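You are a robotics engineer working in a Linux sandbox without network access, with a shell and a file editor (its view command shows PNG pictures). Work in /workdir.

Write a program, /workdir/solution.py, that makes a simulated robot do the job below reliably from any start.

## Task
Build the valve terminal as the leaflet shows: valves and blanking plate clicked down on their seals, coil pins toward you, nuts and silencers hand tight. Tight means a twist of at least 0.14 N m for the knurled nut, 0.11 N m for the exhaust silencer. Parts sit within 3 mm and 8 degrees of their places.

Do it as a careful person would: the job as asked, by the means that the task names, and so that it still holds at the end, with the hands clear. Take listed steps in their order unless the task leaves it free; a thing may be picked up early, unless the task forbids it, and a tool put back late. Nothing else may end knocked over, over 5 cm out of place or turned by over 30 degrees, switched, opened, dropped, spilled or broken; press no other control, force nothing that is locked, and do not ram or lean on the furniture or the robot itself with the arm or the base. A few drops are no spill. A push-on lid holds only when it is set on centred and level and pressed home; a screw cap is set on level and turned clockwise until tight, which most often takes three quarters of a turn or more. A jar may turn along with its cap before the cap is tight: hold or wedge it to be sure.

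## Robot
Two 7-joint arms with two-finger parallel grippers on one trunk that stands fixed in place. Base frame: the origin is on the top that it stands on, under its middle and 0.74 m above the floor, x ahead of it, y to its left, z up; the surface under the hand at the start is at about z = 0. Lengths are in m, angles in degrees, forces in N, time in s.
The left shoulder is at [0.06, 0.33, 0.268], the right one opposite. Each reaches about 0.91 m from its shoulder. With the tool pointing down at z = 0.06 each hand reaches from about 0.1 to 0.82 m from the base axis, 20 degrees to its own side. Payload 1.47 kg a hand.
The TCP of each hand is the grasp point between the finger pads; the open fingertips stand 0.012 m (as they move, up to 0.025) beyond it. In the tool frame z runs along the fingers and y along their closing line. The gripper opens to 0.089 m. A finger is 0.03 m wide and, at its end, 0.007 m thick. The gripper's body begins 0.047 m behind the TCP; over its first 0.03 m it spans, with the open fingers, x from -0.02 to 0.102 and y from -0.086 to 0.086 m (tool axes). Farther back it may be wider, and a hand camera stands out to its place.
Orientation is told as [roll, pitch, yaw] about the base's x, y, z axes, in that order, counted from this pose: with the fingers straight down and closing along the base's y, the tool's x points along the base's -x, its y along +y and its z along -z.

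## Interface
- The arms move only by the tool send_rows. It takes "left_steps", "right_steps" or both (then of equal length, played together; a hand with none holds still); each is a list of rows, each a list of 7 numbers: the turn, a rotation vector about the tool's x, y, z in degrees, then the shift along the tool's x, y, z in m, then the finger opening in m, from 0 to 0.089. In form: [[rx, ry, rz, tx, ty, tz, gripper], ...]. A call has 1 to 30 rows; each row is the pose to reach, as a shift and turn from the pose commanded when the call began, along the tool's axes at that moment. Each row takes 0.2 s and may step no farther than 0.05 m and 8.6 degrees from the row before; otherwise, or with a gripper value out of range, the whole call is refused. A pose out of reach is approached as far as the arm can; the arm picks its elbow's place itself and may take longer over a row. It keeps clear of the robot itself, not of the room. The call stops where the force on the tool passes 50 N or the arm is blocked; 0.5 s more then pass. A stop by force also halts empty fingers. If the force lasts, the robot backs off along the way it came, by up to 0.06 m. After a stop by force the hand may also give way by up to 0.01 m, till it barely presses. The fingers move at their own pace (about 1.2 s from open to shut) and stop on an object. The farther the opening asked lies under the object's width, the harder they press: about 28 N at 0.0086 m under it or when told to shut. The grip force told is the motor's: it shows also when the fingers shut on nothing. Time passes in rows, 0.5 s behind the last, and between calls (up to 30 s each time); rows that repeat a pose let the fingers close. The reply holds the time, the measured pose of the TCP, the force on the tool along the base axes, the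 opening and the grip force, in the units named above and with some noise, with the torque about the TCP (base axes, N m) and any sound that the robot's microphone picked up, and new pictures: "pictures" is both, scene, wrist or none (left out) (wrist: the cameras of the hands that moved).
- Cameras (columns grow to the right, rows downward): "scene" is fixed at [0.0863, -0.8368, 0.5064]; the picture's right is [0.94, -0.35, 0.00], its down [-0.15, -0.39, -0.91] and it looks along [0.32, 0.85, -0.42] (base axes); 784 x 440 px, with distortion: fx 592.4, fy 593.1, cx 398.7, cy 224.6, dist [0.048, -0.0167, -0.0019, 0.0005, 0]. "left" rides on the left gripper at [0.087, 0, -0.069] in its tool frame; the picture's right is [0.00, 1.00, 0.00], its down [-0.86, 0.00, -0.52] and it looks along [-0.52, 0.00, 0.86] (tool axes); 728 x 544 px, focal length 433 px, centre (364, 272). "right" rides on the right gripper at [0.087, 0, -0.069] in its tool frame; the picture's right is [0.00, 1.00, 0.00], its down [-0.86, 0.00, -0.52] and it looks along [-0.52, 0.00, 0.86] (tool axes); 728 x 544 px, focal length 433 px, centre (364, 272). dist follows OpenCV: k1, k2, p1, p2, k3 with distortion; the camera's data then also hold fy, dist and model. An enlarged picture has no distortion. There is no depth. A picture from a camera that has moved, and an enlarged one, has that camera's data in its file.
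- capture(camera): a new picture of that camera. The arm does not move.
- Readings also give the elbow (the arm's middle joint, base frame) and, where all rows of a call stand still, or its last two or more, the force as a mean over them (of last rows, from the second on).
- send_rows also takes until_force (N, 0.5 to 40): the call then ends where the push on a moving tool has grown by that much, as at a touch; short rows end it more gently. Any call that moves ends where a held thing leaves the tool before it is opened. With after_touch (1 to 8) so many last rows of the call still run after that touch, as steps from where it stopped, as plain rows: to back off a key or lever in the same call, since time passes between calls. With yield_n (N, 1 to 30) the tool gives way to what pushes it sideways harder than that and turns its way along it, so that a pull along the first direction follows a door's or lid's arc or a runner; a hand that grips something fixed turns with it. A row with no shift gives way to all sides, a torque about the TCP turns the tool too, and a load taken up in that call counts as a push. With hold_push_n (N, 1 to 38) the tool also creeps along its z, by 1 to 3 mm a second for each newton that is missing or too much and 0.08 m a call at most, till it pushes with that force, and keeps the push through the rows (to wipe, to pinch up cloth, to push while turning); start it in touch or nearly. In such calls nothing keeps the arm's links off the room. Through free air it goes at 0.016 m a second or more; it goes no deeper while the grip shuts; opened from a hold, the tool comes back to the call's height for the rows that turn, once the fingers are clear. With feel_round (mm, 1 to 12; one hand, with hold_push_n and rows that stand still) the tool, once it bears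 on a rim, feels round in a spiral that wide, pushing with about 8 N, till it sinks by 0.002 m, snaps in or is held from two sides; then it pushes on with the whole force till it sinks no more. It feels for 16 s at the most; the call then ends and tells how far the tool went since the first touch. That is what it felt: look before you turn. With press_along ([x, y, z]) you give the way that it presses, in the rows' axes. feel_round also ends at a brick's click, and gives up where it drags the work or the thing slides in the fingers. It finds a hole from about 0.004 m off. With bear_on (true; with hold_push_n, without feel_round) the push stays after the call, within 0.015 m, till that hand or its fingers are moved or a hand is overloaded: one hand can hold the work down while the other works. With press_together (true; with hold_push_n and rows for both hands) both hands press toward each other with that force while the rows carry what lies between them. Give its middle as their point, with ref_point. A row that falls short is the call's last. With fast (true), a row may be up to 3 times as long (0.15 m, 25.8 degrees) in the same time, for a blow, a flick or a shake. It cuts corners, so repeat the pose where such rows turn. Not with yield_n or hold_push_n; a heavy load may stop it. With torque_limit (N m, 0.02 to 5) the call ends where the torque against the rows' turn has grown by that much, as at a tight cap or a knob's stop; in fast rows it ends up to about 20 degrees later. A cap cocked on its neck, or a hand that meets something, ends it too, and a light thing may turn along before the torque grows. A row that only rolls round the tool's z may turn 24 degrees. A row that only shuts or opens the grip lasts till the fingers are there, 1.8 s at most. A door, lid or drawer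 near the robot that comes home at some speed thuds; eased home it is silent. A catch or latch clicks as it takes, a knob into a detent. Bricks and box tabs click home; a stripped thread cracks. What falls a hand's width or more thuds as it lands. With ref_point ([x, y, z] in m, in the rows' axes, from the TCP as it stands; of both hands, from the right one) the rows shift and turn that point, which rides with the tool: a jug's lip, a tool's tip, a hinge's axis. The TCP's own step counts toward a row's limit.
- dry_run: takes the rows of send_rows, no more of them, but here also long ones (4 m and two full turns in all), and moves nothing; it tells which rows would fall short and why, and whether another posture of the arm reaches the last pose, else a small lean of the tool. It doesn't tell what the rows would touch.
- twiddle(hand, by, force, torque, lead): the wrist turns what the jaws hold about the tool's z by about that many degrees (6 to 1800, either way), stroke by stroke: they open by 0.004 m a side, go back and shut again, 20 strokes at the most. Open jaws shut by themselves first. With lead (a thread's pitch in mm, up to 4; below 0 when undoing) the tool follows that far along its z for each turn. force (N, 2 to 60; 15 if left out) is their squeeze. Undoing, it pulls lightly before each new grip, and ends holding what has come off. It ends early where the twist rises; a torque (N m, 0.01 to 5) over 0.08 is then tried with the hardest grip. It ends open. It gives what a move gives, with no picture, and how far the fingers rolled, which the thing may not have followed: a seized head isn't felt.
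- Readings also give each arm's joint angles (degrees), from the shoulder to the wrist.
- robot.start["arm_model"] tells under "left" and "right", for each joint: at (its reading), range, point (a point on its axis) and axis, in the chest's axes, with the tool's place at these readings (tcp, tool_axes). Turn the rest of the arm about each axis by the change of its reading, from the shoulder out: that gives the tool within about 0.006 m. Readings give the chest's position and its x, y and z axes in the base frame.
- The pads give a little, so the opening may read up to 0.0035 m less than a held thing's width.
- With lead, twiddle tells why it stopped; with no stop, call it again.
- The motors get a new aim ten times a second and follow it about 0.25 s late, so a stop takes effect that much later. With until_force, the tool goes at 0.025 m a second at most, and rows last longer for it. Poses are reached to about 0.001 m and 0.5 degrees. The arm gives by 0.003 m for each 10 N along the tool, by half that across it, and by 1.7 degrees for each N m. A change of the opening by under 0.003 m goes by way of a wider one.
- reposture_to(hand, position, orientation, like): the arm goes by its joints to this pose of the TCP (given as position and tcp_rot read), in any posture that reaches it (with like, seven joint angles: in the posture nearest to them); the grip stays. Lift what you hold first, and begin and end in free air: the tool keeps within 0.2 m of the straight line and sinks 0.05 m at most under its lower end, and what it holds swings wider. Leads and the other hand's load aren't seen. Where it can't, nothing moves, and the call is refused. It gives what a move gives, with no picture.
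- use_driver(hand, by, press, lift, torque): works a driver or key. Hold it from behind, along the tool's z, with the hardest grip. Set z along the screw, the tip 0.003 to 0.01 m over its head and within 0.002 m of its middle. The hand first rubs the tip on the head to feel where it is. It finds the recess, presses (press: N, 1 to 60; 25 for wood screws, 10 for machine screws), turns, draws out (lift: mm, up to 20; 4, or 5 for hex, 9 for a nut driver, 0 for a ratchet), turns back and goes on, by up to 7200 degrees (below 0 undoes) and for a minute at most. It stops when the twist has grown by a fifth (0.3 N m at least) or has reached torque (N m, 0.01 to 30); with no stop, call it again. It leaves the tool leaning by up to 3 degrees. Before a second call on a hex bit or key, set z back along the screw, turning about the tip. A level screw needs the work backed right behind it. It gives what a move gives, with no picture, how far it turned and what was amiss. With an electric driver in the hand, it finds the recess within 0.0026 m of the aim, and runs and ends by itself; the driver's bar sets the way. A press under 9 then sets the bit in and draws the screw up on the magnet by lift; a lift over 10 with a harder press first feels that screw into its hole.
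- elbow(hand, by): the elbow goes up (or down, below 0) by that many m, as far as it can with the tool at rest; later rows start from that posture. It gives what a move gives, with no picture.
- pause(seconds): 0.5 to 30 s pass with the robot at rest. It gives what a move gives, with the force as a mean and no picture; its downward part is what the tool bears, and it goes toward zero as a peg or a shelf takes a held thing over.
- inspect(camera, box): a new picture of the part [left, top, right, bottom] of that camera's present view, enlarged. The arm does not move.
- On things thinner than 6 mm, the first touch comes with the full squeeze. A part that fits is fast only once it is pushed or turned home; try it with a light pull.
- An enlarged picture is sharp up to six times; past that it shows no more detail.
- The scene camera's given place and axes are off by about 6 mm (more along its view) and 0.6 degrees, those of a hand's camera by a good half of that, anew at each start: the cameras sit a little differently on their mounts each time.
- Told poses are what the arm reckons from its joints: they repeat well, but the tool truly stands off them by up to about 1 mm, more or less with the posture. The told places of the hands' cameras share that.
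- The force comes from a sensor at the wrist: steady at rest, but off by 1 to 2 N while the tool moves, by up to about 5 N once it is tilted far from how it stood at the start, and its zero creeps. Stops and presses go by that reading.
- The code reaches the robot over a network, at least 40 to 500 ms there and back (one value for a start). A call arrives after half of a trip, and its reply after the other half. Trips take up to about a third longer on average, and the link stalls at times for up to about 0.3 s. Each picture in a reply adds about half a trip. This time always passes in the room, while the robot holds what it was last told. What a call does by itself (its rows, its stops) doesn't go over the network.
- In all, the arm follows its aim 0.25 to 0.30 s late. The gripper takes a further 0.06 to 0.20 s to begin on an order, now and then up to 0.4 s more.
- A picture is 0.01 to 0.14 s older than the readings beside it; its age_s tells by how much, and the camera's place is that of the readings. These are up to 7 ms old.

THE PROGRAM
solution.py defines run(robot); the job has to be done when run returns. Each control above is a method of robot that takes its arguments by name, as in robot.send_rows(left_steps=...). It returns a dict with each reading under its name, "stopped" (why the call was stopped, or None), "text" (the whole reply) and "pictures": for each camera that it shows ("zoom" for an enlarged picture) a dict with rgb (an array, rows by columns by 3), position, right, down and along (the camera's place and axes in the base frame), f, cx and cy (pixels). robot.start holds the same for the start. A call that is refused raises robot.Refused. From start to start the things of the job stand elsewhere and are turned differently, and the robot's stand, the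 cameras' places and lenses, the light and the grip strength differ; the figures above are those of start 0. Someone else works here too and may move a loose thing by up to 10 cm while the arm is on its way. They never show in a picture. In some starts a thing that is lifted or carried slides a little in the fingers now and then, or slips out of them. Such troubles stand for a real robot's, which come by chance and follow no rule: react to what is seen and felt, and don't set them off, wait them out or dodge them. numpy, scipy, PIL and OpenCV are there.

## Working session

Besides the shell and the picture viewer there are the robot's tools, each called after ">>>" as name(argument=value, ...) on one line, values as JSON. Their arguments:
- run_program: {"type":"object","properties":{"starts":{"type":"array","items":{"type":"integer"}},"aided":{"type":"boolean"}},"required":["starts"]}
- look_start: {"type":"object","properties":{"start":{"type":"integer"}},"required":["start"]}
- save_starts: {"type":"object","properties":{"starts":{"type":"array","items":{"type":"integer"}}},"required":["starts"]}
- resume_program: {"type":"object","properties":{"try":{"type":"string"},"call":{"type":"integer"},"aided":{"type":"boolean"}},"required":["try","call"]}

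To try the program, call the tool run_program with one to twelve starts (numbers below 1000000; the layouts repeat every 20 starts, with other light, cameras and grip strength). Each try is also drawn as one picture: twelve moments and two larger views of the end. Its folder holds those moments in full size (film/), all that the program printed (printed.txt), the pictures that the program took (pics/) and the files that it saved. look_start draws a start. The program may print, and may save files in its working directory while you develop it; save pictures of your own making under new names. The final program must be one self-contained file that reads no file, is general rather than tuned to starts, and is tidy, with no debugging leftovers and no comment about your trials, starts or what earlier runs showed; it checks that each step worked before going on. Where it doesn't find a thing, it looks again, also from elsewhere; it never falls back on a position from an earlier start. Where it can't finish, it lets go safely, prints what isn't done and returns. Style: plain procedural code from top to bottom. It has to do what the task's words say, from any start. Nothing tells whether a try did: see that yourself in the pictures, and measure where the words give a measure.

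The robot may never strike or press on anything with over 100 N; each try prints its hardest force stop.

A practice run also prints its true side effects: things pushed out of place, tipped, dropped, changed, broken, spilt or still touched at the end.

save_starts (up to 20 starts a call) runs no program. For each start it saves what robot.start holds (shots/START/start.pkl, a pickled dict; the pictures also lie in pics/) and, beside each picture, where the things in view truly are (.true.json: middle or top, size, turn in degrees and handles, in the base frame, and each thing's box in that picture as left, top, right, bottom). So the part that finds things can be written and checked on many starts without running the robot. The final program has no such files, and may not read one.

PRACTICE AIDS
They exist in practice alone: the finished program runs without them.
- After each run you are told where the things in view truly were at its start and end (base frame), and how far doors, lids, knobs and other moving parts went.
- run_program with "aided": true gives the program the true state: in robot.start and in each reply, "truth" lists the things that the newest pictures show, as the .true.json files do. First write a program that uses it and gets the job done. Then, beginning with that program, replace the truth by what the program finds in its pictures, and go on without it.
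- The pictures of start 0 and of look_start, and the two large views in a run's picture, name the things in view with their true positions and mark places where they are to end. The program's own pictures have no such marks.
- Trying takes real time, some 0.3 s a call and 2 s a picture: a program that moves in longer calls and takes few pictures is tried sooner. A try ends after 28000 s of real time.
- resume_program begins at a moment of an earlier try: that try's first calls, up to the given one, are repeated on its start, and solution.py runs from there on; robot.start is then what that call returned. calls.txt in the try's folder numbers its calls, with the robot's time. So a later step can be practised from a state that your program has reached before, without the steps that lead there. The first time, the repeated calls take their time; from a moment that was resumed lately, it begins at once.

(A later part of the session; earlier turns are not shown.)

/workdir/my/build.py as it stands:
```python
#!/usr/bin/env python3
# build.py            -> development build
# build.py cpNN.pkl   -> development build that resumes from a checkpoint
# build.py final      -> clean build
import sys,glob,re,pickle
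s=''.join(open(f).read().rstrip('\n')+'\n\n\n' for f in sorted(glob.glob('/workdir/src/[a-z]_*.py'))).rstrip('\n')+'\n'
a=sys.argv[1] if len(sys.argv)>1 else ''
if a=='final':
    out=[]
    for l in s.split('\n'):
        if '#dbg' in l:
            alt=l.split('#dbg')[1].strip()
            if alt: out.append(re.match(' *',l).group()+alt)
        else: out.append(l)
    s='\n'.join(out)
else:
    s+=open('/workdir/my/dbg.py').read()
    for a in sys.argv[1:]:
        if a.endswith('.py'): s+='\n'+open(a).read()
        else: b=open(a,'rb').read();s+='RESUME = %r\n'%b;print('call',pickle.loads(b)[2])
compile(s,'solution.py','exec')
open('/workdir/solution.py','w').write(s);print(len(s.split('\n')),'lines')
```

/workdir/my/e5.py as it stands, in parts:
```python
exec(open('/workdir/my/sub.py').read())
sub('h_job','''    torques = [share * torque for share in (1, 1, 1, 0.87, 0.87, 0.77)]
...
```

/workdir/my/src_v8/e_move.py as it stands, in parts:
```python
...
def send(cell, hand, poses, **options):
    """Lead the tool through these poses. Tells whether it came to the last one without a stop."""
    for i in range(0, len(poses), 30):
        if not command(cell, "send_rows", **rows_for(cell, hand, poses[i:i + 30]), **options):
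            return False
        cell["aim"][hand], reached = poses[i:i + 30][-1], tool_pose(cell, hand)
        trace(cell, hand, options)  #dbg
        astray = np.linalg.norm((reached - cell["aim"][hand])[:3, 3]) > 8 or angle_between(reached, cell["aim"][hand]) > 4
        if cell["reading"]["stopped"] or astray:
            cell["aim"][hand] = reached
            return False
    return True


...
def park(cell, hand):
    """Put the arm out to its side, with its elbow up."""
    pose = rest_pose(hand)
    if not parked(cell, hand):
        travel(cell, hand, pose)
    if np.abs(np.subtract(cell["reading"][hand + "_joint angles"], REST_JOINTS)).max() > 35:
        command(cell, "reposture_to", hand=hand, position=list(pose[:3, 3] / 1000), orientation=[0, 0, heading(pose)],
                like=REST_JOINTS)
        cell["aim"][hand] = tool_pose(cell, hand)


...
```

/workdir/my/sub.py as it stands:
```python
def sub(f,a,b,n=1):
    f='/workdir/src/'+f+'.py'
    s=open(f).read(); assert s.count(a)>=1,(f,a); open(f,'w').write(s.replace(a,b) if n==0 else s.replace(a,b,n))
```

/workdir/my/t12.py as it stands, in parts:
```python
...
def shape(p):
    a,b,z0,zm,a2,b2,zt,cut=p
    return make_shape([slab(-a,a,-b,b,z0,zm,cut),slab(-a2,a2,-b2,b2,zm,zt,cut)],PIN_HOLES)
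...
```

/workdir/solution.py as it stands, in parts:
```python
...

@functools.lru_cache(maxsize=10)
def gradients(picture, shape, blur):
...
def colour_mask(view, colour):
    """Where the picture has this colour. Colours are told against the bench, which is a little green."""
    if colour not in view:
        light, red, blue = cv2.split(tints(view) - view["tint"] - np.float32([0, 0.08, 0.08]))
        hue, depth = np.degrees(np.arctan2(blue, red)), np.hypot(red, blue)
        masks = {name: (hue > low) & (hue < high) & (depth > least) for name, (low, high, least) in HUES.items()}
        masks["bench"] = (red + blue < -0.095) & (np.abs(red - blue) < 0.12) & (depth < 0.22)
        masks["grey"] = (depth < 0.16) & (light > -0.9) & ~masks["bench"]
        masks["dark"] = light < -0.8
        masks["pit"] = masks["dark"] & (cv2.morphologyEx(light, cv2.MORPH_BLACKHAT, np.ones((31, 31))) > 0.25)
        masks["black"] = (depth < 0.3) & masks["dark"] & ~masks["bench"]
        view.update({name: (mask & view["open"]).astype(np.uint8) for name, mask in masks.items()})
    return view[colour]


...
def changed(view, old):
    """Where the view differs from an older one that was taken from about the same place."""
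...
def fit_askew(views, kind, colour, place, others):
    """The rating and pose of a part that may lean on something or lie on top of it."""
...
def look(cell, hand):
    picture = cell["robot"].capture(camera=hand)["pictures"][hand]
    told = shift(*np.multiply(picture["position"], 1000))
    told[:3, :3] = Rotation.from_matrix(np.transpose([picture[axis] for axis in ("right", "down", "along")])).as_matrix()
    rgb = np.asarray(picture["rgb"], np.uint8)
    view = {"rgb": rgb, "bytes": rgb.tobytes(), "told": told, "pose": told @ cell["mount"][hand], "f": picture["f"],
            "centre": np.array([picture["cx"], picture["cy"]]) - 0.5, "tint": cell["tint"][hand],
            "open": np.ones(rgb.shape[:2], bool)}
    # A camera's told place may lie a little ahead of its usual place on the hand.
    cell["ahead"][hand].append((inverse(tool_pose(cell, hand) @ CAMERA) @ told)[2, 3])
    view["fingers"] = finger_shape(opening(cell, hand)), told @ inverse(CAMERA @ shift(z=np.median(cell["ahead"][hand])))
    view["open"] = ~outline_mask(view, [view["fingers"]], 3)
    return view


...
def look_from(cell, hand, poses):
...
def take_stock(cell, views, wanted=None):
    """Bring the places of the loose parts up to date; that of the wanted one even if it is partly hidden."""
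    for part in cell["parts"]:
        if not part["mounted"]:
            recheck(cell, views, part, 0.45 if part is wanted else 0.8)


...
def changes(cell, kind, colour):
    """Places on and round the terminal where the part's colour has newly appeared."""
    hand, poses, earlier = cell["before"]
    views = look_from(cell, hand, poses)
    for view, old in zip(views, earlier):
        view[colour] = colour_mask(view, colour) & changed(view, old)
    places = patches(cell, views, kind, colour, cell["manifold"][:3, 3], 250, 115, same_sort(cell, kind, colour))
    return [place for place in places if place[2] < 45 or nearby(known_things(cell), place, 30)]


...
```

```bash
cd /workdir && echo "print(round(float(sum(np.abs(p['pose']).sum() for p in cell['parts'])),4),len(cell['clutter']))" >> my/t24.py && python3 my/t24.py | tail -1; cat > /tmp/ed.py <<'EOF'
exec(open('/workdir/my/sub.py').read())
sub('c_fit','maxsize=10','maxsize=6')
sub('d_scene','''        view.update({name: (mask & view["open"]).astype(np.uint8) for name, mask in masks.items()})
    return view[colour]
''','''        view.update({name: np.packbits(mask & view["open"]) for name, mask in masks.items()})
    return np.unpackbits(view[colour], count=view["open"].size).reshape(view["open"].shape)
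''')
sub('f_stock','''view[colour] = colour_mask(view, colour) & changed(view, old)''','''view[colour] = np.packbits(colour_mask(view, colour) & changed(view, old))''')
sub('e_move','''    rgb = np.asarray(picture["rgb"], np.uint8)
    view = {"rgb": rgb, "bytes": rgb.tobytes(),''','''    data = np.asarray(picture["rgb"], np.uint8).tobytes()
    rgb = np.frombuffer(data, np.uint8).reshape(np.shape(picture["rgb"]))
    view = {"rgb": rgb, "bytes": data,''')
EOF
python3 /tmp/ed.py && python3 my/build.py final && python3 my/lint.py && grep -n 'view\[colour\]\|\["rgb"\]' solution.py | cut -c1-150; cat >> my/t24.py <<'EOF'
V=look_from(cell,'left',[0]*3);cell['before']='left',[0]*3,V
print(changes(cell,'coil','black')[:2]);mem('changes')
take_stock(cell,V);print(fit_askew(V,'seal','orange',cell['parts'][0]['pose'][:3,3],[])[0]);mem('askew')
EOF
time python3 my/t24.py
```

```text
8829.9741 2375
1766 lines
unused {'run'}
[]
['    return np.degrees(np.arccos(np.clip((np.trace(a[:3, :3].T @ b[:3, :3]) - 1) / 2, -1, 1)))', '    print("Not done: " + ", ".join(undone) if undone else "The terminal is built.")']
288:    rows, columns = view["rgb"].shape[:2]
315:    by_column, by_row = (sample(g, pixels) for g in gradients(view["bytes"], view["rgb"].shape, blur))
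473:    grey = cv2.GaussianBlur(view["rgb"].mean(2, dtype=np.float32), (0, 0), 0.8) + 5
514:    red, green, blue = cv2.split(np.log(cv2.GaussianBlur(view["rgb"].astype(np.float32), (0, 0), 1.2) + 8))
538:    return np.unpackbits(view[colour], count=view["open"].size).reshape(view["open"].shape)
926:    data = np.asarray(picture["rgb"], np.uint8).tobytes()
927:    rgb = np.frombuffer(data, np.uint8).reshape(np.shape(picture["rgb"]))
1121:        view[colour] = np.packbits(colour_mask(view, colour) & changed(view, old))
import [('VmHWM', '110052'), ('RssAnon', '55196'), ('RssFile', '51624')]
['000_scene.png', '000_left.png', '000_right.png', '008_left.png', '010_left.png', '013_left.png', '015_left.png', '018_left.png', '020_left.png', '023_left.png', '027_right.png', '030_right.png', '032_right.png', '035_right.png', '037_right.png', '040_right.png', '044_right.png', '048_right.png']
True 20
survey [('VmHWM', '234832'), ('RssAnon', '175580'), ('RssFile', '59252')]
plans [('VmHWM', '236148'), ('RssAnon', '176496'), ('RssFile', '59652')]
8829.9741 2375
[array([ 442.35341731, -175.6285858 ,   20.        ]), array([ 448.35341731, -191.6285858 ,   12.        ])]
changes [('VmHWM', '274104'), ('RssAnon', '163936'), ('RssFile', '59652')]
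0.8060195585167106
askew [('VmHWM', '274104'), ('RssAnon', '173088'), ('RssFile', '59652')]
real	0m36.928s
user	0m37.109s
sys	0m0.135s
```

>>> run_program(starts=[121,122,124,125,127,129,130,132])

```text
start 121: the program ran to its end; ended at 1625 s after 741 calls; force stops 0; side effects: none; picture: runs/035_start121/film.png
truly, at the start (base frame, m): seal plate middle [0.2, 0.204, 0.012], turned -88.0 degrees; solenoid coil middle [0.237, -0.178, 0.014], turned -34.0 degrees; seal plate middle [0.202, 0.142, 0.012], turned -88.0 degrees; solenoid coil middle [0.23, -0.304, 0.014], turned 168.0 degrees; seal plate middle [0.204, 0.08, 0.012], turned -88.0 degrees; seal plate middle [0.206, 0.018, 0.012], turned -88.0 degrees; solenoid coil middle [0.575, -0.201, 0.014], turned -71.0 degrees; seal plate middle [0.207, -0.044, 0.012], turned -88.0 degrees; solenoid coil middle [0.276, -0.111, 0.014], turned 138.0 degrees; switching valve middle [0.265, 0.052, 0.033], turned -9.0 degrees; knurled nut middle [0.411, -0.081, 0.006], turned -63.0 degrees; switching valve middle [0.423, 0.152, 0.033], turned -163.0 degrees; knurled nut middle [0.145, -0.008, 0.006], turned 1.0 degrees; blanking plate middle [0.452, 0.373, 0.009], turned -58.0 degrees; switching valve middle [0.415, 0.3, 0.033], turned -117.0 degrees; knurled nut middle [0.52, -0.213, 0.006], turned 56.0 degrees
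truly, at the end (base frame, m): seal plate middle [0.34, -0.002, 0.032], turned -90.0 degrees; solenoid coil middle [0.346, 0.105, 0.078], turned -90.0 degrees; solenoid coil middle [0.347, -0.002, 0.078], turned -92.0 degrees; seal plate middle [0.34, 0.106, 0.032], turned -90.0 degrees; solenoid coil middle [0.347, 0.033, 0.078], turned -89.0 degrees; solenoid coil middle [0.346, 0.142, 0.078], turned -90.0 degrees; switching valve middle [0.34, 0.142, 0.068], turned -92.0 degrees; knurled nut middle [0.349, 0.142, 0.097], turned -66.0 degrees; switching valve middle [0.34, 0.106, 0.068], turned -92.0 degrees; knurled nut middle [0.349, 0.106, 0.097], turned 34.0 degrees; blanking plate middle [0.34, 0.07, 0.044], turned -90.0 degrees; switching valve middle [0.34, 0.034, 0.068], turned -92.0 degrees; knurled nut middle [0.35, -0.002, 0.097], turned 75.0 degrees; switching valve middle [0.34, -0.002, 0.068], turned -92.0 degrees; knurled nut middle [0.349, 0.033, 0.097], turned 85.0 degrees; exhaust silencer middle [0.34, 0.192, 0.046], turned -165.0 degrees
The terminal is built.

start 122: the program ran to its end; ended at 2060 s after 1094 calls; force stops 0; side effects: none; picture: runs/035_start122/film.png
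truly, at the start (base frame, m): seal plate middle [0.286, 0.198, 0.012], turned -94.0 degrees; solenoid coil middle [0.216, -0.232, 0.014], turned -42.0 degrees; seal plate middle [0.282, 0.136, 0.012], turned -94.0 degrees; seal plate middle [0.277, 0.074, 0.012], turned -94.0 degrees; seal plate middle [0.273, 0.012, 0.012], turned -94.0 degrees; solenoid coil middle [0.462, -0.024, 0.014], turned -139.0 degrees; seal plate middle [0.268, -0.05, 0.012], turned -94.0 degrees; solenoid coil middle [0.489, -0.309, 0.014], turned 126.0 degrees; switching valve middle [0.199, 0.185, 0.033], turned -122.0 degrees; knurled nut middle [0.185, 0.353, 0.006], turned -143.0 degrees; switching valve middle [0.24, 0.4, 0.033], turned 3.0 degrees; knurled nut middle [0.296, 0.367, 0.006], turned 27.0 degrees; blanking plate middle [0.44, 0.289, 0.009], turned -38.0 degrees; switching valve middle [0.438, 0.476, 0.033], turned -23.0 degrees; knurled nut middle [0.187, 0.058, 0.006], turned -45.0 degrees; switching valve middle [0.366, 0.4, 0.033], turned 106.0 degrees
truly, at the end (base frame, m): seal plate middle [0.39, -0.002, 0.032], turned -92.0 degrees; solenoid coil middle [0.397, 0.034, 0.078], turned -89.0 degrees; seal plate middle [0.39, 0.142, 0.032], turned -91.0 degrees; solenoid coil middle [0.396, 0.105, 0.078], turned -89.0 degrees; seal plate middle [0.39, 0.106, 0.032], turned -90.0 degrees; seal plate middle [0.39, 0.07, 0.032], turned -91.0 degrees; solenoid coil middle [0.396, 0.141, 0.078], turned -89.0 degrees; seal plate middle [0.39, 0.034, 0.032], turned -90.0 degrees; solenoid coil middle [0.396, -0.002, 0.078], turned -92.0 degrees; switching valve middle [0.39, 0.142, 0.068], turned -92.0 degrees; knurled nut middle [0.399, -0.002, 0.097], turned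 142.0 degrees; switching valve middle [0.39, 0.106, 0.068], turned -92.0 degrees; knurled nut middle [0.399, 0.034, 0.097], turned -44.0 degrees; blanking plate middle [0.39, 0.07, 0.044], turned -90.0 degrees; switching valve middle [0.39, 0.034, 0.068], turned -91.0 degrees; knurled nut middle [0.399, 0.106, 0.097], turned -29.0 degrees
Not done: brown silencer, brown silencer

start 124: the program ran to its end; ended at 1392 s after 688 calls; force stops 0; side effects: none; picture: runs/035_start124/film.png
truly, at the start (base frame, m): seal plate middle [0.274, 0.134, 0.012], turned -89.0 degrees; solenoid coil middle [0.462, -0.056, 0.014], turned -59.0 degrees; seal plate middle [0.275, 0.072, 0.012], turned -89.0 degrees; solenoid coil middle [0.17, -0.302, 0.014], turned -51.0 degrees; seal plate middle [0.276, 0.01, 0.012], turned -89.0 degrees; seal plate middle [0.277, -0.052, 0.012], turned -89.0 degrees; solenoid coil middle [0.152, 0.01, 0.014], turned 40.0 degrees; seal plate middle [0.278, -0.114, 0.012], turned -89.0 degrees; solenoid coil middle [0.561, -0.243, 0.014], turned -49.0 degrees; switching valve middle [0.41, 0.258, 0.033], turned -98.0 degrees; knurled nut middle [0.447, 0.194, 0.006], turned -166.0 degrees; switching valve middle [0.37, 0.36, 0.033], turned -14.0 degrees; knurled nut middle [0.329, 0.135, 0.006], turned -38.0 degrees; blanking plate middle [0.487, 0.065, 0.009], turned -71.0 degrees; switching valve middle [0.284, 0.386, 0.033], turned 175.0 degrees; knurled nut middle [0.463, -0.127, 0.006], turned -141.0 degrees
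truly, at the end (base frame, m): seal plate middle [0.39, -0.052, 0.032], turned -90.0 degrees; solenoid coil middle [0.397, 0.092, 0.078], turned -90.0 degrees; solenoid coil middle [0.397, -0.052, 0.078], turned -89.0 degrees; seal plate middle [0.39, 0.056, 0.032], turned -91.0 degrees; seal plate middle [0.39, 0.02, 0.032], turned -90.0 degrees; solenoid coil middle [0.396, 0.055, 0.078], turned -92.0 degrees; solenoid coil middle [0.397, -0.016, 0.078], turned -90.0 degrees; switching valve middle [0.39, 0.092, 0.068], turned -92.0 degrees; knurled nut middle [0.399, 0.056, 0.097], turned 164.0 degrees; switching valve middle [0.39, 0.056, 0.068], turned -92.0 degrees; knurled nut middle [0.399, 0.092, 0.097], turned 16.0 degrees; blanking plate middle [0.39, 0.02, 0.044], turned -90.0 degrees; switching valve middle [0.39, -0.016, 0.068], turned -92.0 degrees; knurled nut middle [0.4, -0.016, 0.097], turned -108.0 degrees; switching valve middle [0.391, -0.052, 0.068], turned -92.0 degrees; knurled nut middle [0.4, -0.053, 0.097], turned 143.0 degrees
The terminal is built.

start 125: the program ran to its end; ended at 1639 s after 775 calls; force stops 0; side effects: none; picture: runs/035_start125/film.png
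truly, at the start (base frame, m): seal plate middle [0.22, 0.194, 0.012], turned -90.0 degrees; solenoid coil middle [0.278, 0.125, 0.014], turned -170.0 degrees; seal plate middle [0.22, 0.132, 0.012], turned -90.0 degrees; solenoid coil middle [0.34, -0.17, 0.014], turned 77.0 degrees; seal plate middle [0.22, 0.07, 0.012], turned -90.0 degrees; seal plate middle [0.22, 0.008, 0.012], turned -90.0 degrees; solenoid coil middle [0.413, 0.109, 0.014], turned 177.0 degrees; seal plate middle [0.22, -0.054, 0.012], turned -90.0 degrees; solenoid coil middle [0.299, -0.279, 0.014], turned 41.0 degrees; switching valve middle [0.313, 0.448, 0.033], turned -77.0 degrees; knurled nut middle [0.434, 0.219, 0.006], turned 42.0 degrees; knurled nut middle [0.413, 0.018, 0.006], turned 75.0 degrees; blanking plate middle [0.558, 0.333, 0.009], turned 122.0 degrees; switching valve middle [0.28, 0.188, 0.033], turned -14.0 degrees; knurled nut middle [0.415, 0.287, 0.006], turned -106.0 degrees; switching valve middle [0.164, 0.272, 0.033], turned 22.0 degrees
truly, at the end (base frame, m): solenoid coil middle [0.346, 0.142, 0.078], turned -91.0 degrees; seal plate middle [0.34, 0.142, 0.032], turned -90.0 degrees; solenoid coil middle [0.346, -0.002, 0.078], turned -89.0 degrees; seal plate middle [0.34, 0.106, 0.032], turned -90.0 degrees; solenoid coil middle [0.345, 0.106, 0.079], turned -90.0 degrees; solenoid coil middle [0.346, 0.034, 0.078], turned -90.0 degrees; switching valve middle [0.34, 0.142, 0.068], turned -92.0 degrees; knurled nut middle [0.348, 0.142, 0.097], turned 20.0 degrees; switching valve middle [0.339, 0.106, 0.068], turned -92.0 degrees; knurled nut middle [0.348, 0.106, 0.098], turned 107.0 degrees; blanking plate middle [0.34, 0.07, 0.044], turned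 90.0 degrees; switching valve middle [0.34, 0.034, 0.068], turned -92.0 degrees; knurled nut middle [0.348, -0.002, 0.097], turned -165.0 degrees; switching valve middle [0.34, -0.002, 0.068], turned -92.0 degrees; knurled nut middle [0.349, 0.034, 0.097], turned -154.0 degrees; exhaust silencer middle [0.34, 0.192, 0.046], turned -105.0 degrees
The terminal is built.

start 127: the program ran to its end; ended at 1511 s after 740 calls; force stops 0; side effects: none; picture: runs/035_start127/film.png
truly, at the start (base frame, m): seal plate middle [0.27, 0.094, 0.012], turned -90.0 degrees; solenoid coil middle [0.319, -0.214, 0.014], turned 4.0 degrees; seal plate middle [0.27, 0.032, 0.012], turned -90.0 degrees; solenoid coil middle [0.33, -0.017, 0.014], turned -82.0 degrees; seal plate middle [0.27, -0.03, 0.012], turned -90.0 degrees; seal plate middle [0.27, -0.092, 0.012], turned -90.0 degrees; solenoid coil middle [0.152, -0.049, 0.014], turned 88.0 degrees; seal plate middle [0.27, -0.154, 0.012], turned -90.0 degrees; solenoid coil middle [0.479, -0.078, 0.014], turned 93.0 degrees; switching valve middle [0.444, 0.232, 0.033], turned 16.0 degrees; knurled nut middle [0.477, 0.117, 0.006], turned 49.0 degrees; switching valve middle [0.475, 0.019, 0.033], turned 147.0 degrees; knurled nut middle [0.268, 0.177, 0.006], turned -8.0 degrees; blanking plate middle [0.132, 0.219, 0.009], turned 89.0 degrees; switching valve middle [0.202, 0.025, 0.033], turned -48.0 degrees; knurled nut middle [0.185, -0.216, 0.006], turned 105.0 degrees
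truly, at the end (base frame, m): seal plate middle [0.39, -0.102, 0.032], turned -90.0 degrees; solenoid coil middle [0.397, -0.066, 0.078], turned -89.0 degrees; solenoid coil middle [0.396, 0.042, 0.078], turned -90.0 degrees; solenoid coil middle [0.396, -0.102, 0.078], turned -92.0 degrees; solenoid coil middle [0.397, 0.006, 0.078], turned -91.0 degrees; switching valve middle [0.39, 0.042, 0.068], turned -92.0 degrees; knurled nut middle [0.399, 0.042, 0.097], turned 15.0 degrees; switching valve middle [0.391, 0.006, 0.068], turned -92.0 degrees; knurled nut middle [0.4, -0.066, 0.097], turned -40.0 degrees; blanking plate middle [0.39, -0.03, 0.044], turned 90.0 degrees; switching valve middle [0.39, -0.066, 0.068], turned -92.0 degrees; knurled nut middle [0.399, -0.102, 0.097], turned 59.0 degrees; switching valve middle [0.39, -0.102, 0.068], turned -92.0 degrees; knurled nut middle [0.4, 0.006, 0.097], turned 44.0 degrees; exhaust silencer middle [0.39, -0.152, 0.046], turned 25.0 degrees; exhaust silencer middle [0.39, 0.092, 0.046], turned -94.0 degrees
The terminal is built.

start 129: the program ran to its end; ended at 1590 s after 866 calls; force stops 0; side effects: none; picture: runs/035_start129/film.png
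truly, at the start (base frame, m): seal plate middle [0.242, 0.249, 0.012], turned -80.0 degrees; solenoid coil middle [0.545, -0.161, 0.014], turned 72.0 degrees; seal plate middle [0.252, 0.188, 0.012], turned -80.0 degrees; solenoid coil middle [0.282, -0.132, 0.014], turned -35.0 degrees; seal plate middle [0.263, 0.127, 0.012], turned -80.0 degrees; seal plate middle [0.273, 0.066, 0.012], turned -80.0 degrees; solenoid coil middle [0.399, -0.149, 0.014], turned -62.0 degrees; seal plate middle [0.284, 0.005, 0.012], turned -80.0 degrees; solenoid coil middle [0.46, -0.252, 0.014], turned -40.0 degrees; switching valve middle [0.468, 0.38, 0.033], turned -167.0 degrees; knurled nut middle [0.434, -0.063, 0.006], turned 78.0 degrees; switching valve middle [0.179, 0.386, 0.033], turned -1.0 degrees; knurled nut middle [0.479, 0.033, 0.006], turned 66.0 degrees; blanking plate middle [0.473, 0.462, 0.009], turned -98.0 degrees; switching valve middle [0.531, 0.376, 0.033], turned -149.0 degrees; knurled nut middle [0.473, -0.058, 0.006], turned -142.0 degrees
truly, at the end (base frame, m): seal plate middle [0.39, 0.048, 0.032], turned -90.0 degrees; solenoid coil middle [0.396, 0.084, 0.078], turned -89.0 degrees; seal plate middle [0.39, 0.192, 0.032], turned -90.0 degrees; solenoid coil middle [0.397, 0.156, 0.078], turned -93.0 degrees; seal plate middle [0.39, 0.156, 0.032], turned -90.0 degrees; seal plate middle [0.39, 0.12, 0.032], turned -90.0 degrees; solenoid coil middle [0.396, 0.191, 0.078], turned -89.0 degrees; seal plate middle [0.39, 0.084, 0.032], turned -90.0 degrees; solenoid coil middle [0.396, 0.048, 0.078], turned -90.0 degrees; switching valve middle [0.39, 0.192, 0.068], turned -92.0 degrees; knurled nut middle [0.399, 0.156, 0.097], turned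 100.0 degrees; switching valve middle [0.39, 0.156, 0.068], turned -92.0 degrees; knurled nut middle [0.399, 0.192, 0.097], turned 73.0 degrees; blanking plate middle [0.39, 0.12, 0.044], turned -90.0 degrees; switching valve middle [0.39, 0.084, 0.068], turned -92.0 degrees; knurled nut middle [0.399, 0.084, 0.097], turned -148.0 degrees
The terminal is built.

start 130: the program ran to its end; ended at 1590 s after 757 calls; force stops 0; side effects: none; picture: runs/035_start130/film.png
truly, at the start (base frame, m): seal plate middle [0.251, 0.172, 0.012], turned -92.0 degrees; solenoid coil middle [0.32, -0.126, 0.014], turned -159.0 degrees; seal plate middle [0.248, 0.11, 0.012], turned -92.0 degrees; solenoid coil middle [0.404, -0.278, 0.014], turned 122.0 degrees; seal plate middle [0.246, 0.048, 0.012], turned -92.0 degrees; seal plate middle [0.243, -0.014, 0.012], turned -92.0 degrees; solenoid coil middle [0.248, -0.192, 0.014], turned -75.0 degrees; seal plate middle [0.241, -0.076, 0.012], turned -92.0 degrees; solenoid coil middle [0.536, -0.298, 0.014], turned 98.0 degrees; switching valve middle [0.502, 0.394, 0.033], turned 116.0 degrees; knurled nut middle [0.359, -0.2, 0.006], turned -123.0 degrees; switching valve middle [0.426, 0.385, 0.033], turned -109.0 degrees; knurled nut middle [0.154, 0.201, 0.006], turned 109.0 degrees; blanking plate middle [0.326, 0.418, 0.009], turned -173.0 degrees; switching valve middle [0.272, 0.281, 0.033], turned 9.0 degrees; knurled nut middle [0.307, 0.222, 0.006], turned -114.0 degrees
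truly, at the end (base frame, m): seal plate middle [0.39, 0.142, 0.032], turned -90.0 degrees; solenoid coil middle [0.397, 0.142, 0.078], turned -89.0 degrees; seal plate middle [0.39, 0.106, 0.032], turned -90.0 degrees; solenoid coil middle [0.396, 0.034, 0.078], turned -89.0 degrees; seal plate middle [0.39, 0.07, 0.032], turned -90.0 degrees; seal plate middle [0.39, 0.034, 0.032], turned -90.0 degrees; solenoid coil middle [0.396, 0.106, 0.078], turned -90.0 degrees; seal plate middle [0.39, -0.002, 0.032], turned -90.0 degrees; solenoid coil middle [0.396, -0.002, 0.078], turned -90.0 degrees; switching valve middle [0.39, 0.142, 0.068], turned -92.0 degrees; knurled nut middle [0.399, 0.034, 0.097], turned -115.0 degrees; switching valve middle [0.39, 0.106, 0.068], turned -92.0 degrees; knurled nut middle [0.399, -0.002, 0.097], turned 177.0 degrees; blanking plate middle [0.39, 0.07, 0.044], turned 90.0 degrees; switching valve middle [0.39, 0.034, 0.068], turned -91.0 degrees; knurled nut middle [0.399, 0.142, 0.097], turned -134.0 degrees
The terminal is built.

start 132: the program ran to its end; ended at 1408 s after 643 calls; force stops 0; side effects: none; picture: runs/035_start132/film.png
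truly, at the start (base frame, m): seal plate middle [0.26, 0.351, 0.012], turned -90.0 degrees; solenoid coil middle [0.326, -0.059, 0.014], turned 102.0 degrees; seal plate middle [0.26, 0.289, 0.012], turned -90.0 degrees; solenoid coil middle [0.342, 0.036, 0.014], turned -130.0 degrees; seal plate middle [0.261, 0.227, 0.012], turned -90.0 degrees; seal plate middle [0.261, 0.165, 0.012], turned -90.0 degrees; solenoid coil middle [0.328, 0.203, 0.014], turned 2.0 degrees; seal plate middle [0.262, 0.103, 0.012], turned -90.0 degrees; solenoid coil middle [0.135, 0.032, 0.014], turned 27.0 degrees; switching valve middle [0.139, 0.562, 0.033], turned 53.0 degrees; knurled nut middle [0.48, 0.256, 0.006], turned 180.0 degrees; switching valve middle [0.342, 0.496, 0.033], turned -106.0 degrees; knurled nut middle [0.467, 0.44, 0.006], turned 73.0 degrees; blanking plate middle [0.301, 0.566, 0.009], turned 168.0 degrees; switching valve middle [0.169, 0.4, 0.033], turned -53.0 degrees; knurled nut middle [0.473, 0.308, 0.006], turned 34.0 degrees
truly, at the end (base frame, m): seal plate middle [0.39, 0.148, 0.032], turned -90.0 degrees; solenoid coil middle [0.396, 0.184, 0.078], turned -90.0 degrees; seal plate middle [0.39, 0.292, 0.032], turned -90.0 degrees; solenoid coil middle [0.397, 0.256, 0.078], turned -91.0 degrees; seal plate middle [0.39, 0.256, 0.032], turned -90.0 degrees; solenoid coil middle [0.396, 0.292, 0.078], turned -92.0 degrees; solenoid coil middle [0.396, 0.147, 0.078], turned -90.0 degrees; switching valve middle [0.39, 0.292, 0.068], turned -92.0 degrees; knurled nut middle [0.4, 0.256, 0.097], turned -162.0 degrees; switching valve middle [0.39, 0.256, 0.068], turned -92.0 degrees; knurled nut middle [0.399, 0.148, 0.097], turned 16.0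 degrees; blanking plate middle [0.39, 0.22, 0.044], turned 89.0 degrees; switching valve middle [0.39, 0.184, 0.068], turned -92.0 degrees; knurled nut middle [0.399, 0.292, 0.097], turned 44.0 degrees; switching valve middle [0.39, 0.148, 0.068], turned -92.0 degrees; knurled nut middle [0.399, 0.184, 0.097], turned -82.0 degrees
The terminal is built.
```

View /workdir/runs/035_start122/film.png

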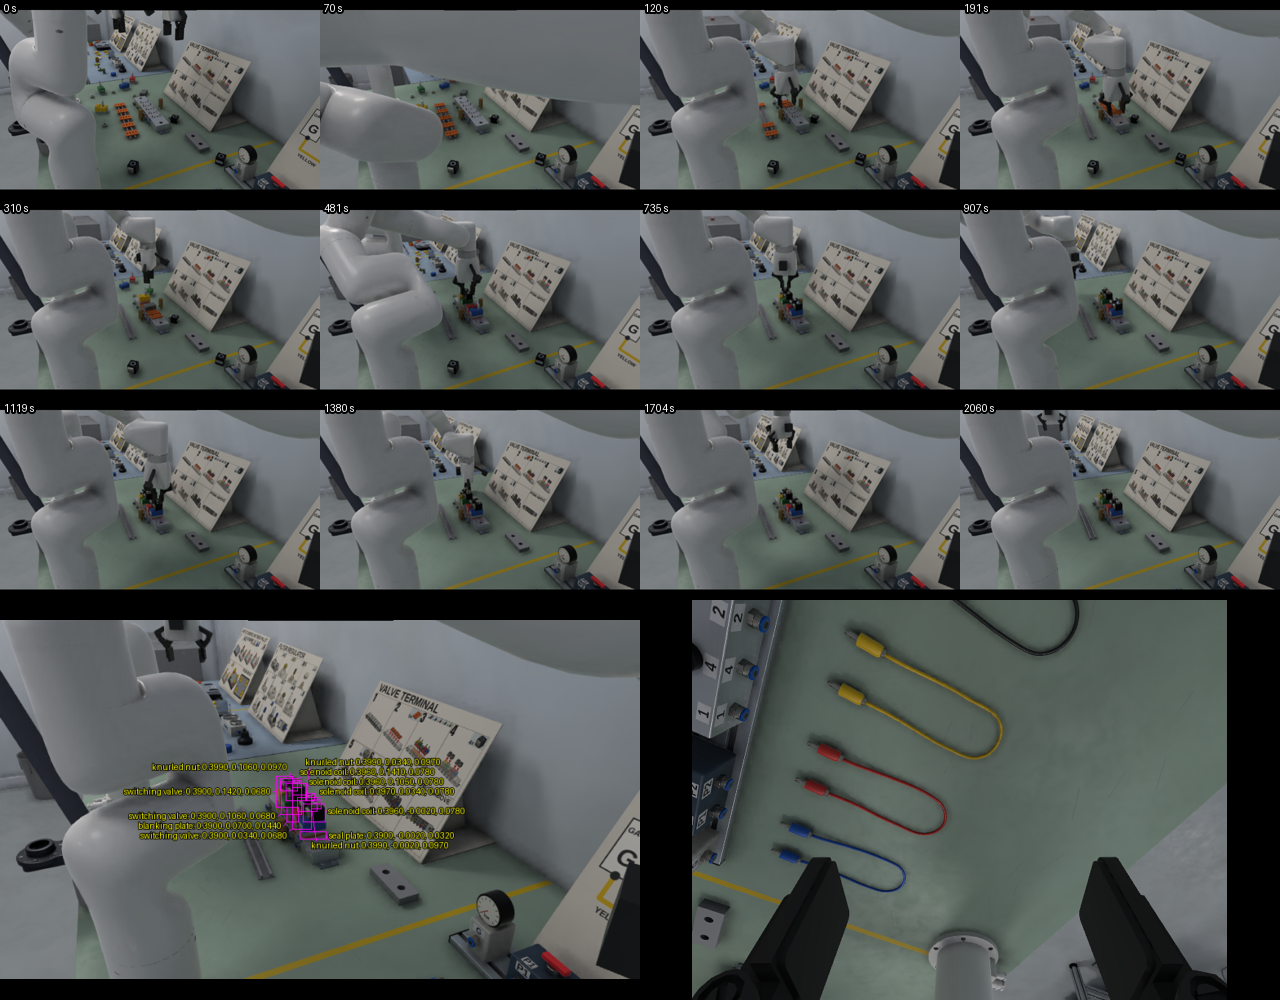

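```bash
cd /workdir; grep -n twiddle runs/035_start122/calls.txt; awk '{print $4}' runs/035_start122/calls.txt | sed -n '560,1094p' | sed 's/send_rows/s/;s/capture/C/;s/dry_run/d/;s/twiddle/T/;s/reposture_to/R/' | tr -d '\n' | fold -w 100; echo; ls runs/035_start122/pics/*.png | xargs -n1 basename | sort -n | tail -150 | tr '\n' ' ' | sed 's/.png//g'
```

```text
424:424 752.8 s twiddle
479:479 887.7 s twiddle
532:532 1029.3 s twiddle
607:607 1193.9 s twiddle
ssCsCsCsCsCssssssssssssssssssssssssssssssssssssTsssCsRdsCssCsssssssCsCsCsCsCsCdsCssssssssssCsCsCsCsC
sCdsCssssssssssCsCsCsCsCsCdsCssssssssssCsCsCsCsCsCdsCssssssssssCsCsCsCsCsCdsCssssssssssCsCsCsCsCsCds
CssssssssssCsCsCsCsCsCdsCssssssssssCsCsCsCsCsCdsCssssssssssCsCsCsCsCsCdsCssssssssssCsCsCsCsCsCdsCsss
sssssssCsCsCsCsCsCdsCssssssssssCsCsCsCsCsCdsCssssssssssCsCsCsCsCsCdsCssssssssssCsCsCsCsCsCdsCsssssss
sssCsCsCsCsCsCdsCssssssssssCsCsCsCsCsCdsCssssssssssCsCsCsCsCsCdsCssssssssssCsCsCsCsCsCdsCssssssssssC
sCsCsCsCsCdsCssssssssssCsCsCsCsCsCs
602_left 610_left 613_left 617_left 619_left 621_left 623_left 625_left 668_left 673_left 676_left 684_left 686_left 688_left 690_left 692_left 695_left 698_left 709_left 711_left 713_left 715_left 717_left 719_left 722_left 734_left 736_left 738_left 740_left 742_left 744_left 747_left 758_left 760_left 762_left 764_left 766_left 768_left 771_left 783_left 785_left 787_left 789_left 791_left 793_left 796_left 807_left 809_left 811_left 813_left 816_left 818_left 821_left 832_left 834_left 836_left 838_left 840_left 842_left 845_left 856_left 858_left 861_left 863_left 865_left 867_left 870_left 881_left 883_left 885_left 887_left 889_left 891_left 894_left 905_left 908_left 910_left 912_left 914_left 916_left 919_left 930_left 932_left 934_left 936_left 938_left 940_left 943_left 954_left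 956_left 959_left 961_left 963_left 965_left 968_left 979_left 981_left 983_left 985_left 987_left 989_left 992_left 1003_left 1005_left 1007_left 1009_left 1012_left 1014_left 1017_left 1028_left 1030_left 1032_left 1034_left 1036_left 1038_left 1041_left 1052_left 1054_left 1056_left 1058_left 1060_left 1062_left 1065_left 1077_left 1079_left 1081_left 1083_left 1085_left 1087_left 1090_left 1101_left 1103_left 1105_left 1107_left 1109_left 1111_left 1114_left 1126_left 1128_left 1130_left 1132_left 1134_left 1136_left 1139_left 1150_left 1152_left 1154_left 1156_left 1158_left 1160_left 
```

```bash
cd /workdir && cat > my/m.py <<'EOF'
import sys,cv2,glob,numpy as np
ims=[];d=None
for a in sys.argv[1:]:
    if not a.isdigit(): d=a;continue
    f=glob.glob(f'/workdir/runs/{d}/pics/{int(a):03d}_*.png')[0]
    im=(255*(cv2.imread(f)/255)**.75).astype(np.uint8);cv2.putText(im,d+' '+a,(4,18),0,.7,(0,255,255),2);ims.append(im)
cols=min(len(ims),3 if len(ims)!=4 else 2);ims+=[ims[0]*0]*(-len(ims)%cols)
im=np.vstack([np.hstack(ims[i:i+cols]) for i in range(0,len(ims),cols)])
cv2.imwrite('/workdir/my/t.png',cv2.resize(im,None,fx=.7,fy=.7,interpolation=cv2.INTER_AREA) if cols==3 else im)
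EOF
python3 my/m.py 035_start122 668 673 676 684 688 692 695 698 709; sed -n 611,675p runs/035_start122/calls.txt | awk '{printf "%s:%s%s ", $1,$2,substr($4,1,1)}'
```

```text
611:1197.6c 612:1202.4s 613:1206.2r 614:1206.7d 615:1210.8s 616:1211.0c 617:1214.7s 618:1216.5s 619:1216.7c 620:1218.5s 621:1219.9s 622:1220.8s 623:1222.5s 624:1223.8s 625:1225.1s 626:1227.4s 627:1227.5c 628:1230.5s 629:1230.7c 630:1233.6s 631:1233.8c 632:1236.2s 633:1236.5c 634:1239.5s 635:1239.6c 636:1242.6s 637:1242.8c 638:1244.2d 639:1246.9s 640:1247.1c 641:1251.1s 642:1253.2s 643:1254.9s 644:1256.6s 645:1259.6s 646:1264.5s 647:1266.0s 648:1267.3s 649:1268.5s 650:1271.2s 651:1271.4c 652:1274.4s 653:1274.5c 654:1277.5s 655:1277.6c 656:1279.8s 657:1280.0c 658:1283.0s 659:1283.1c 660:1286.1s 661:1286.2c 662:1287.3d 663:1290.0s 664:1290.2c 665:1294.2s 666:1296.3s 667:1297.9s 668:1299.6s 669:1301.8s 670:1306.9s 671:1308.4s 672:1309.7s 673:1310.9s 674:1313.7s 675:1313.8c 
```

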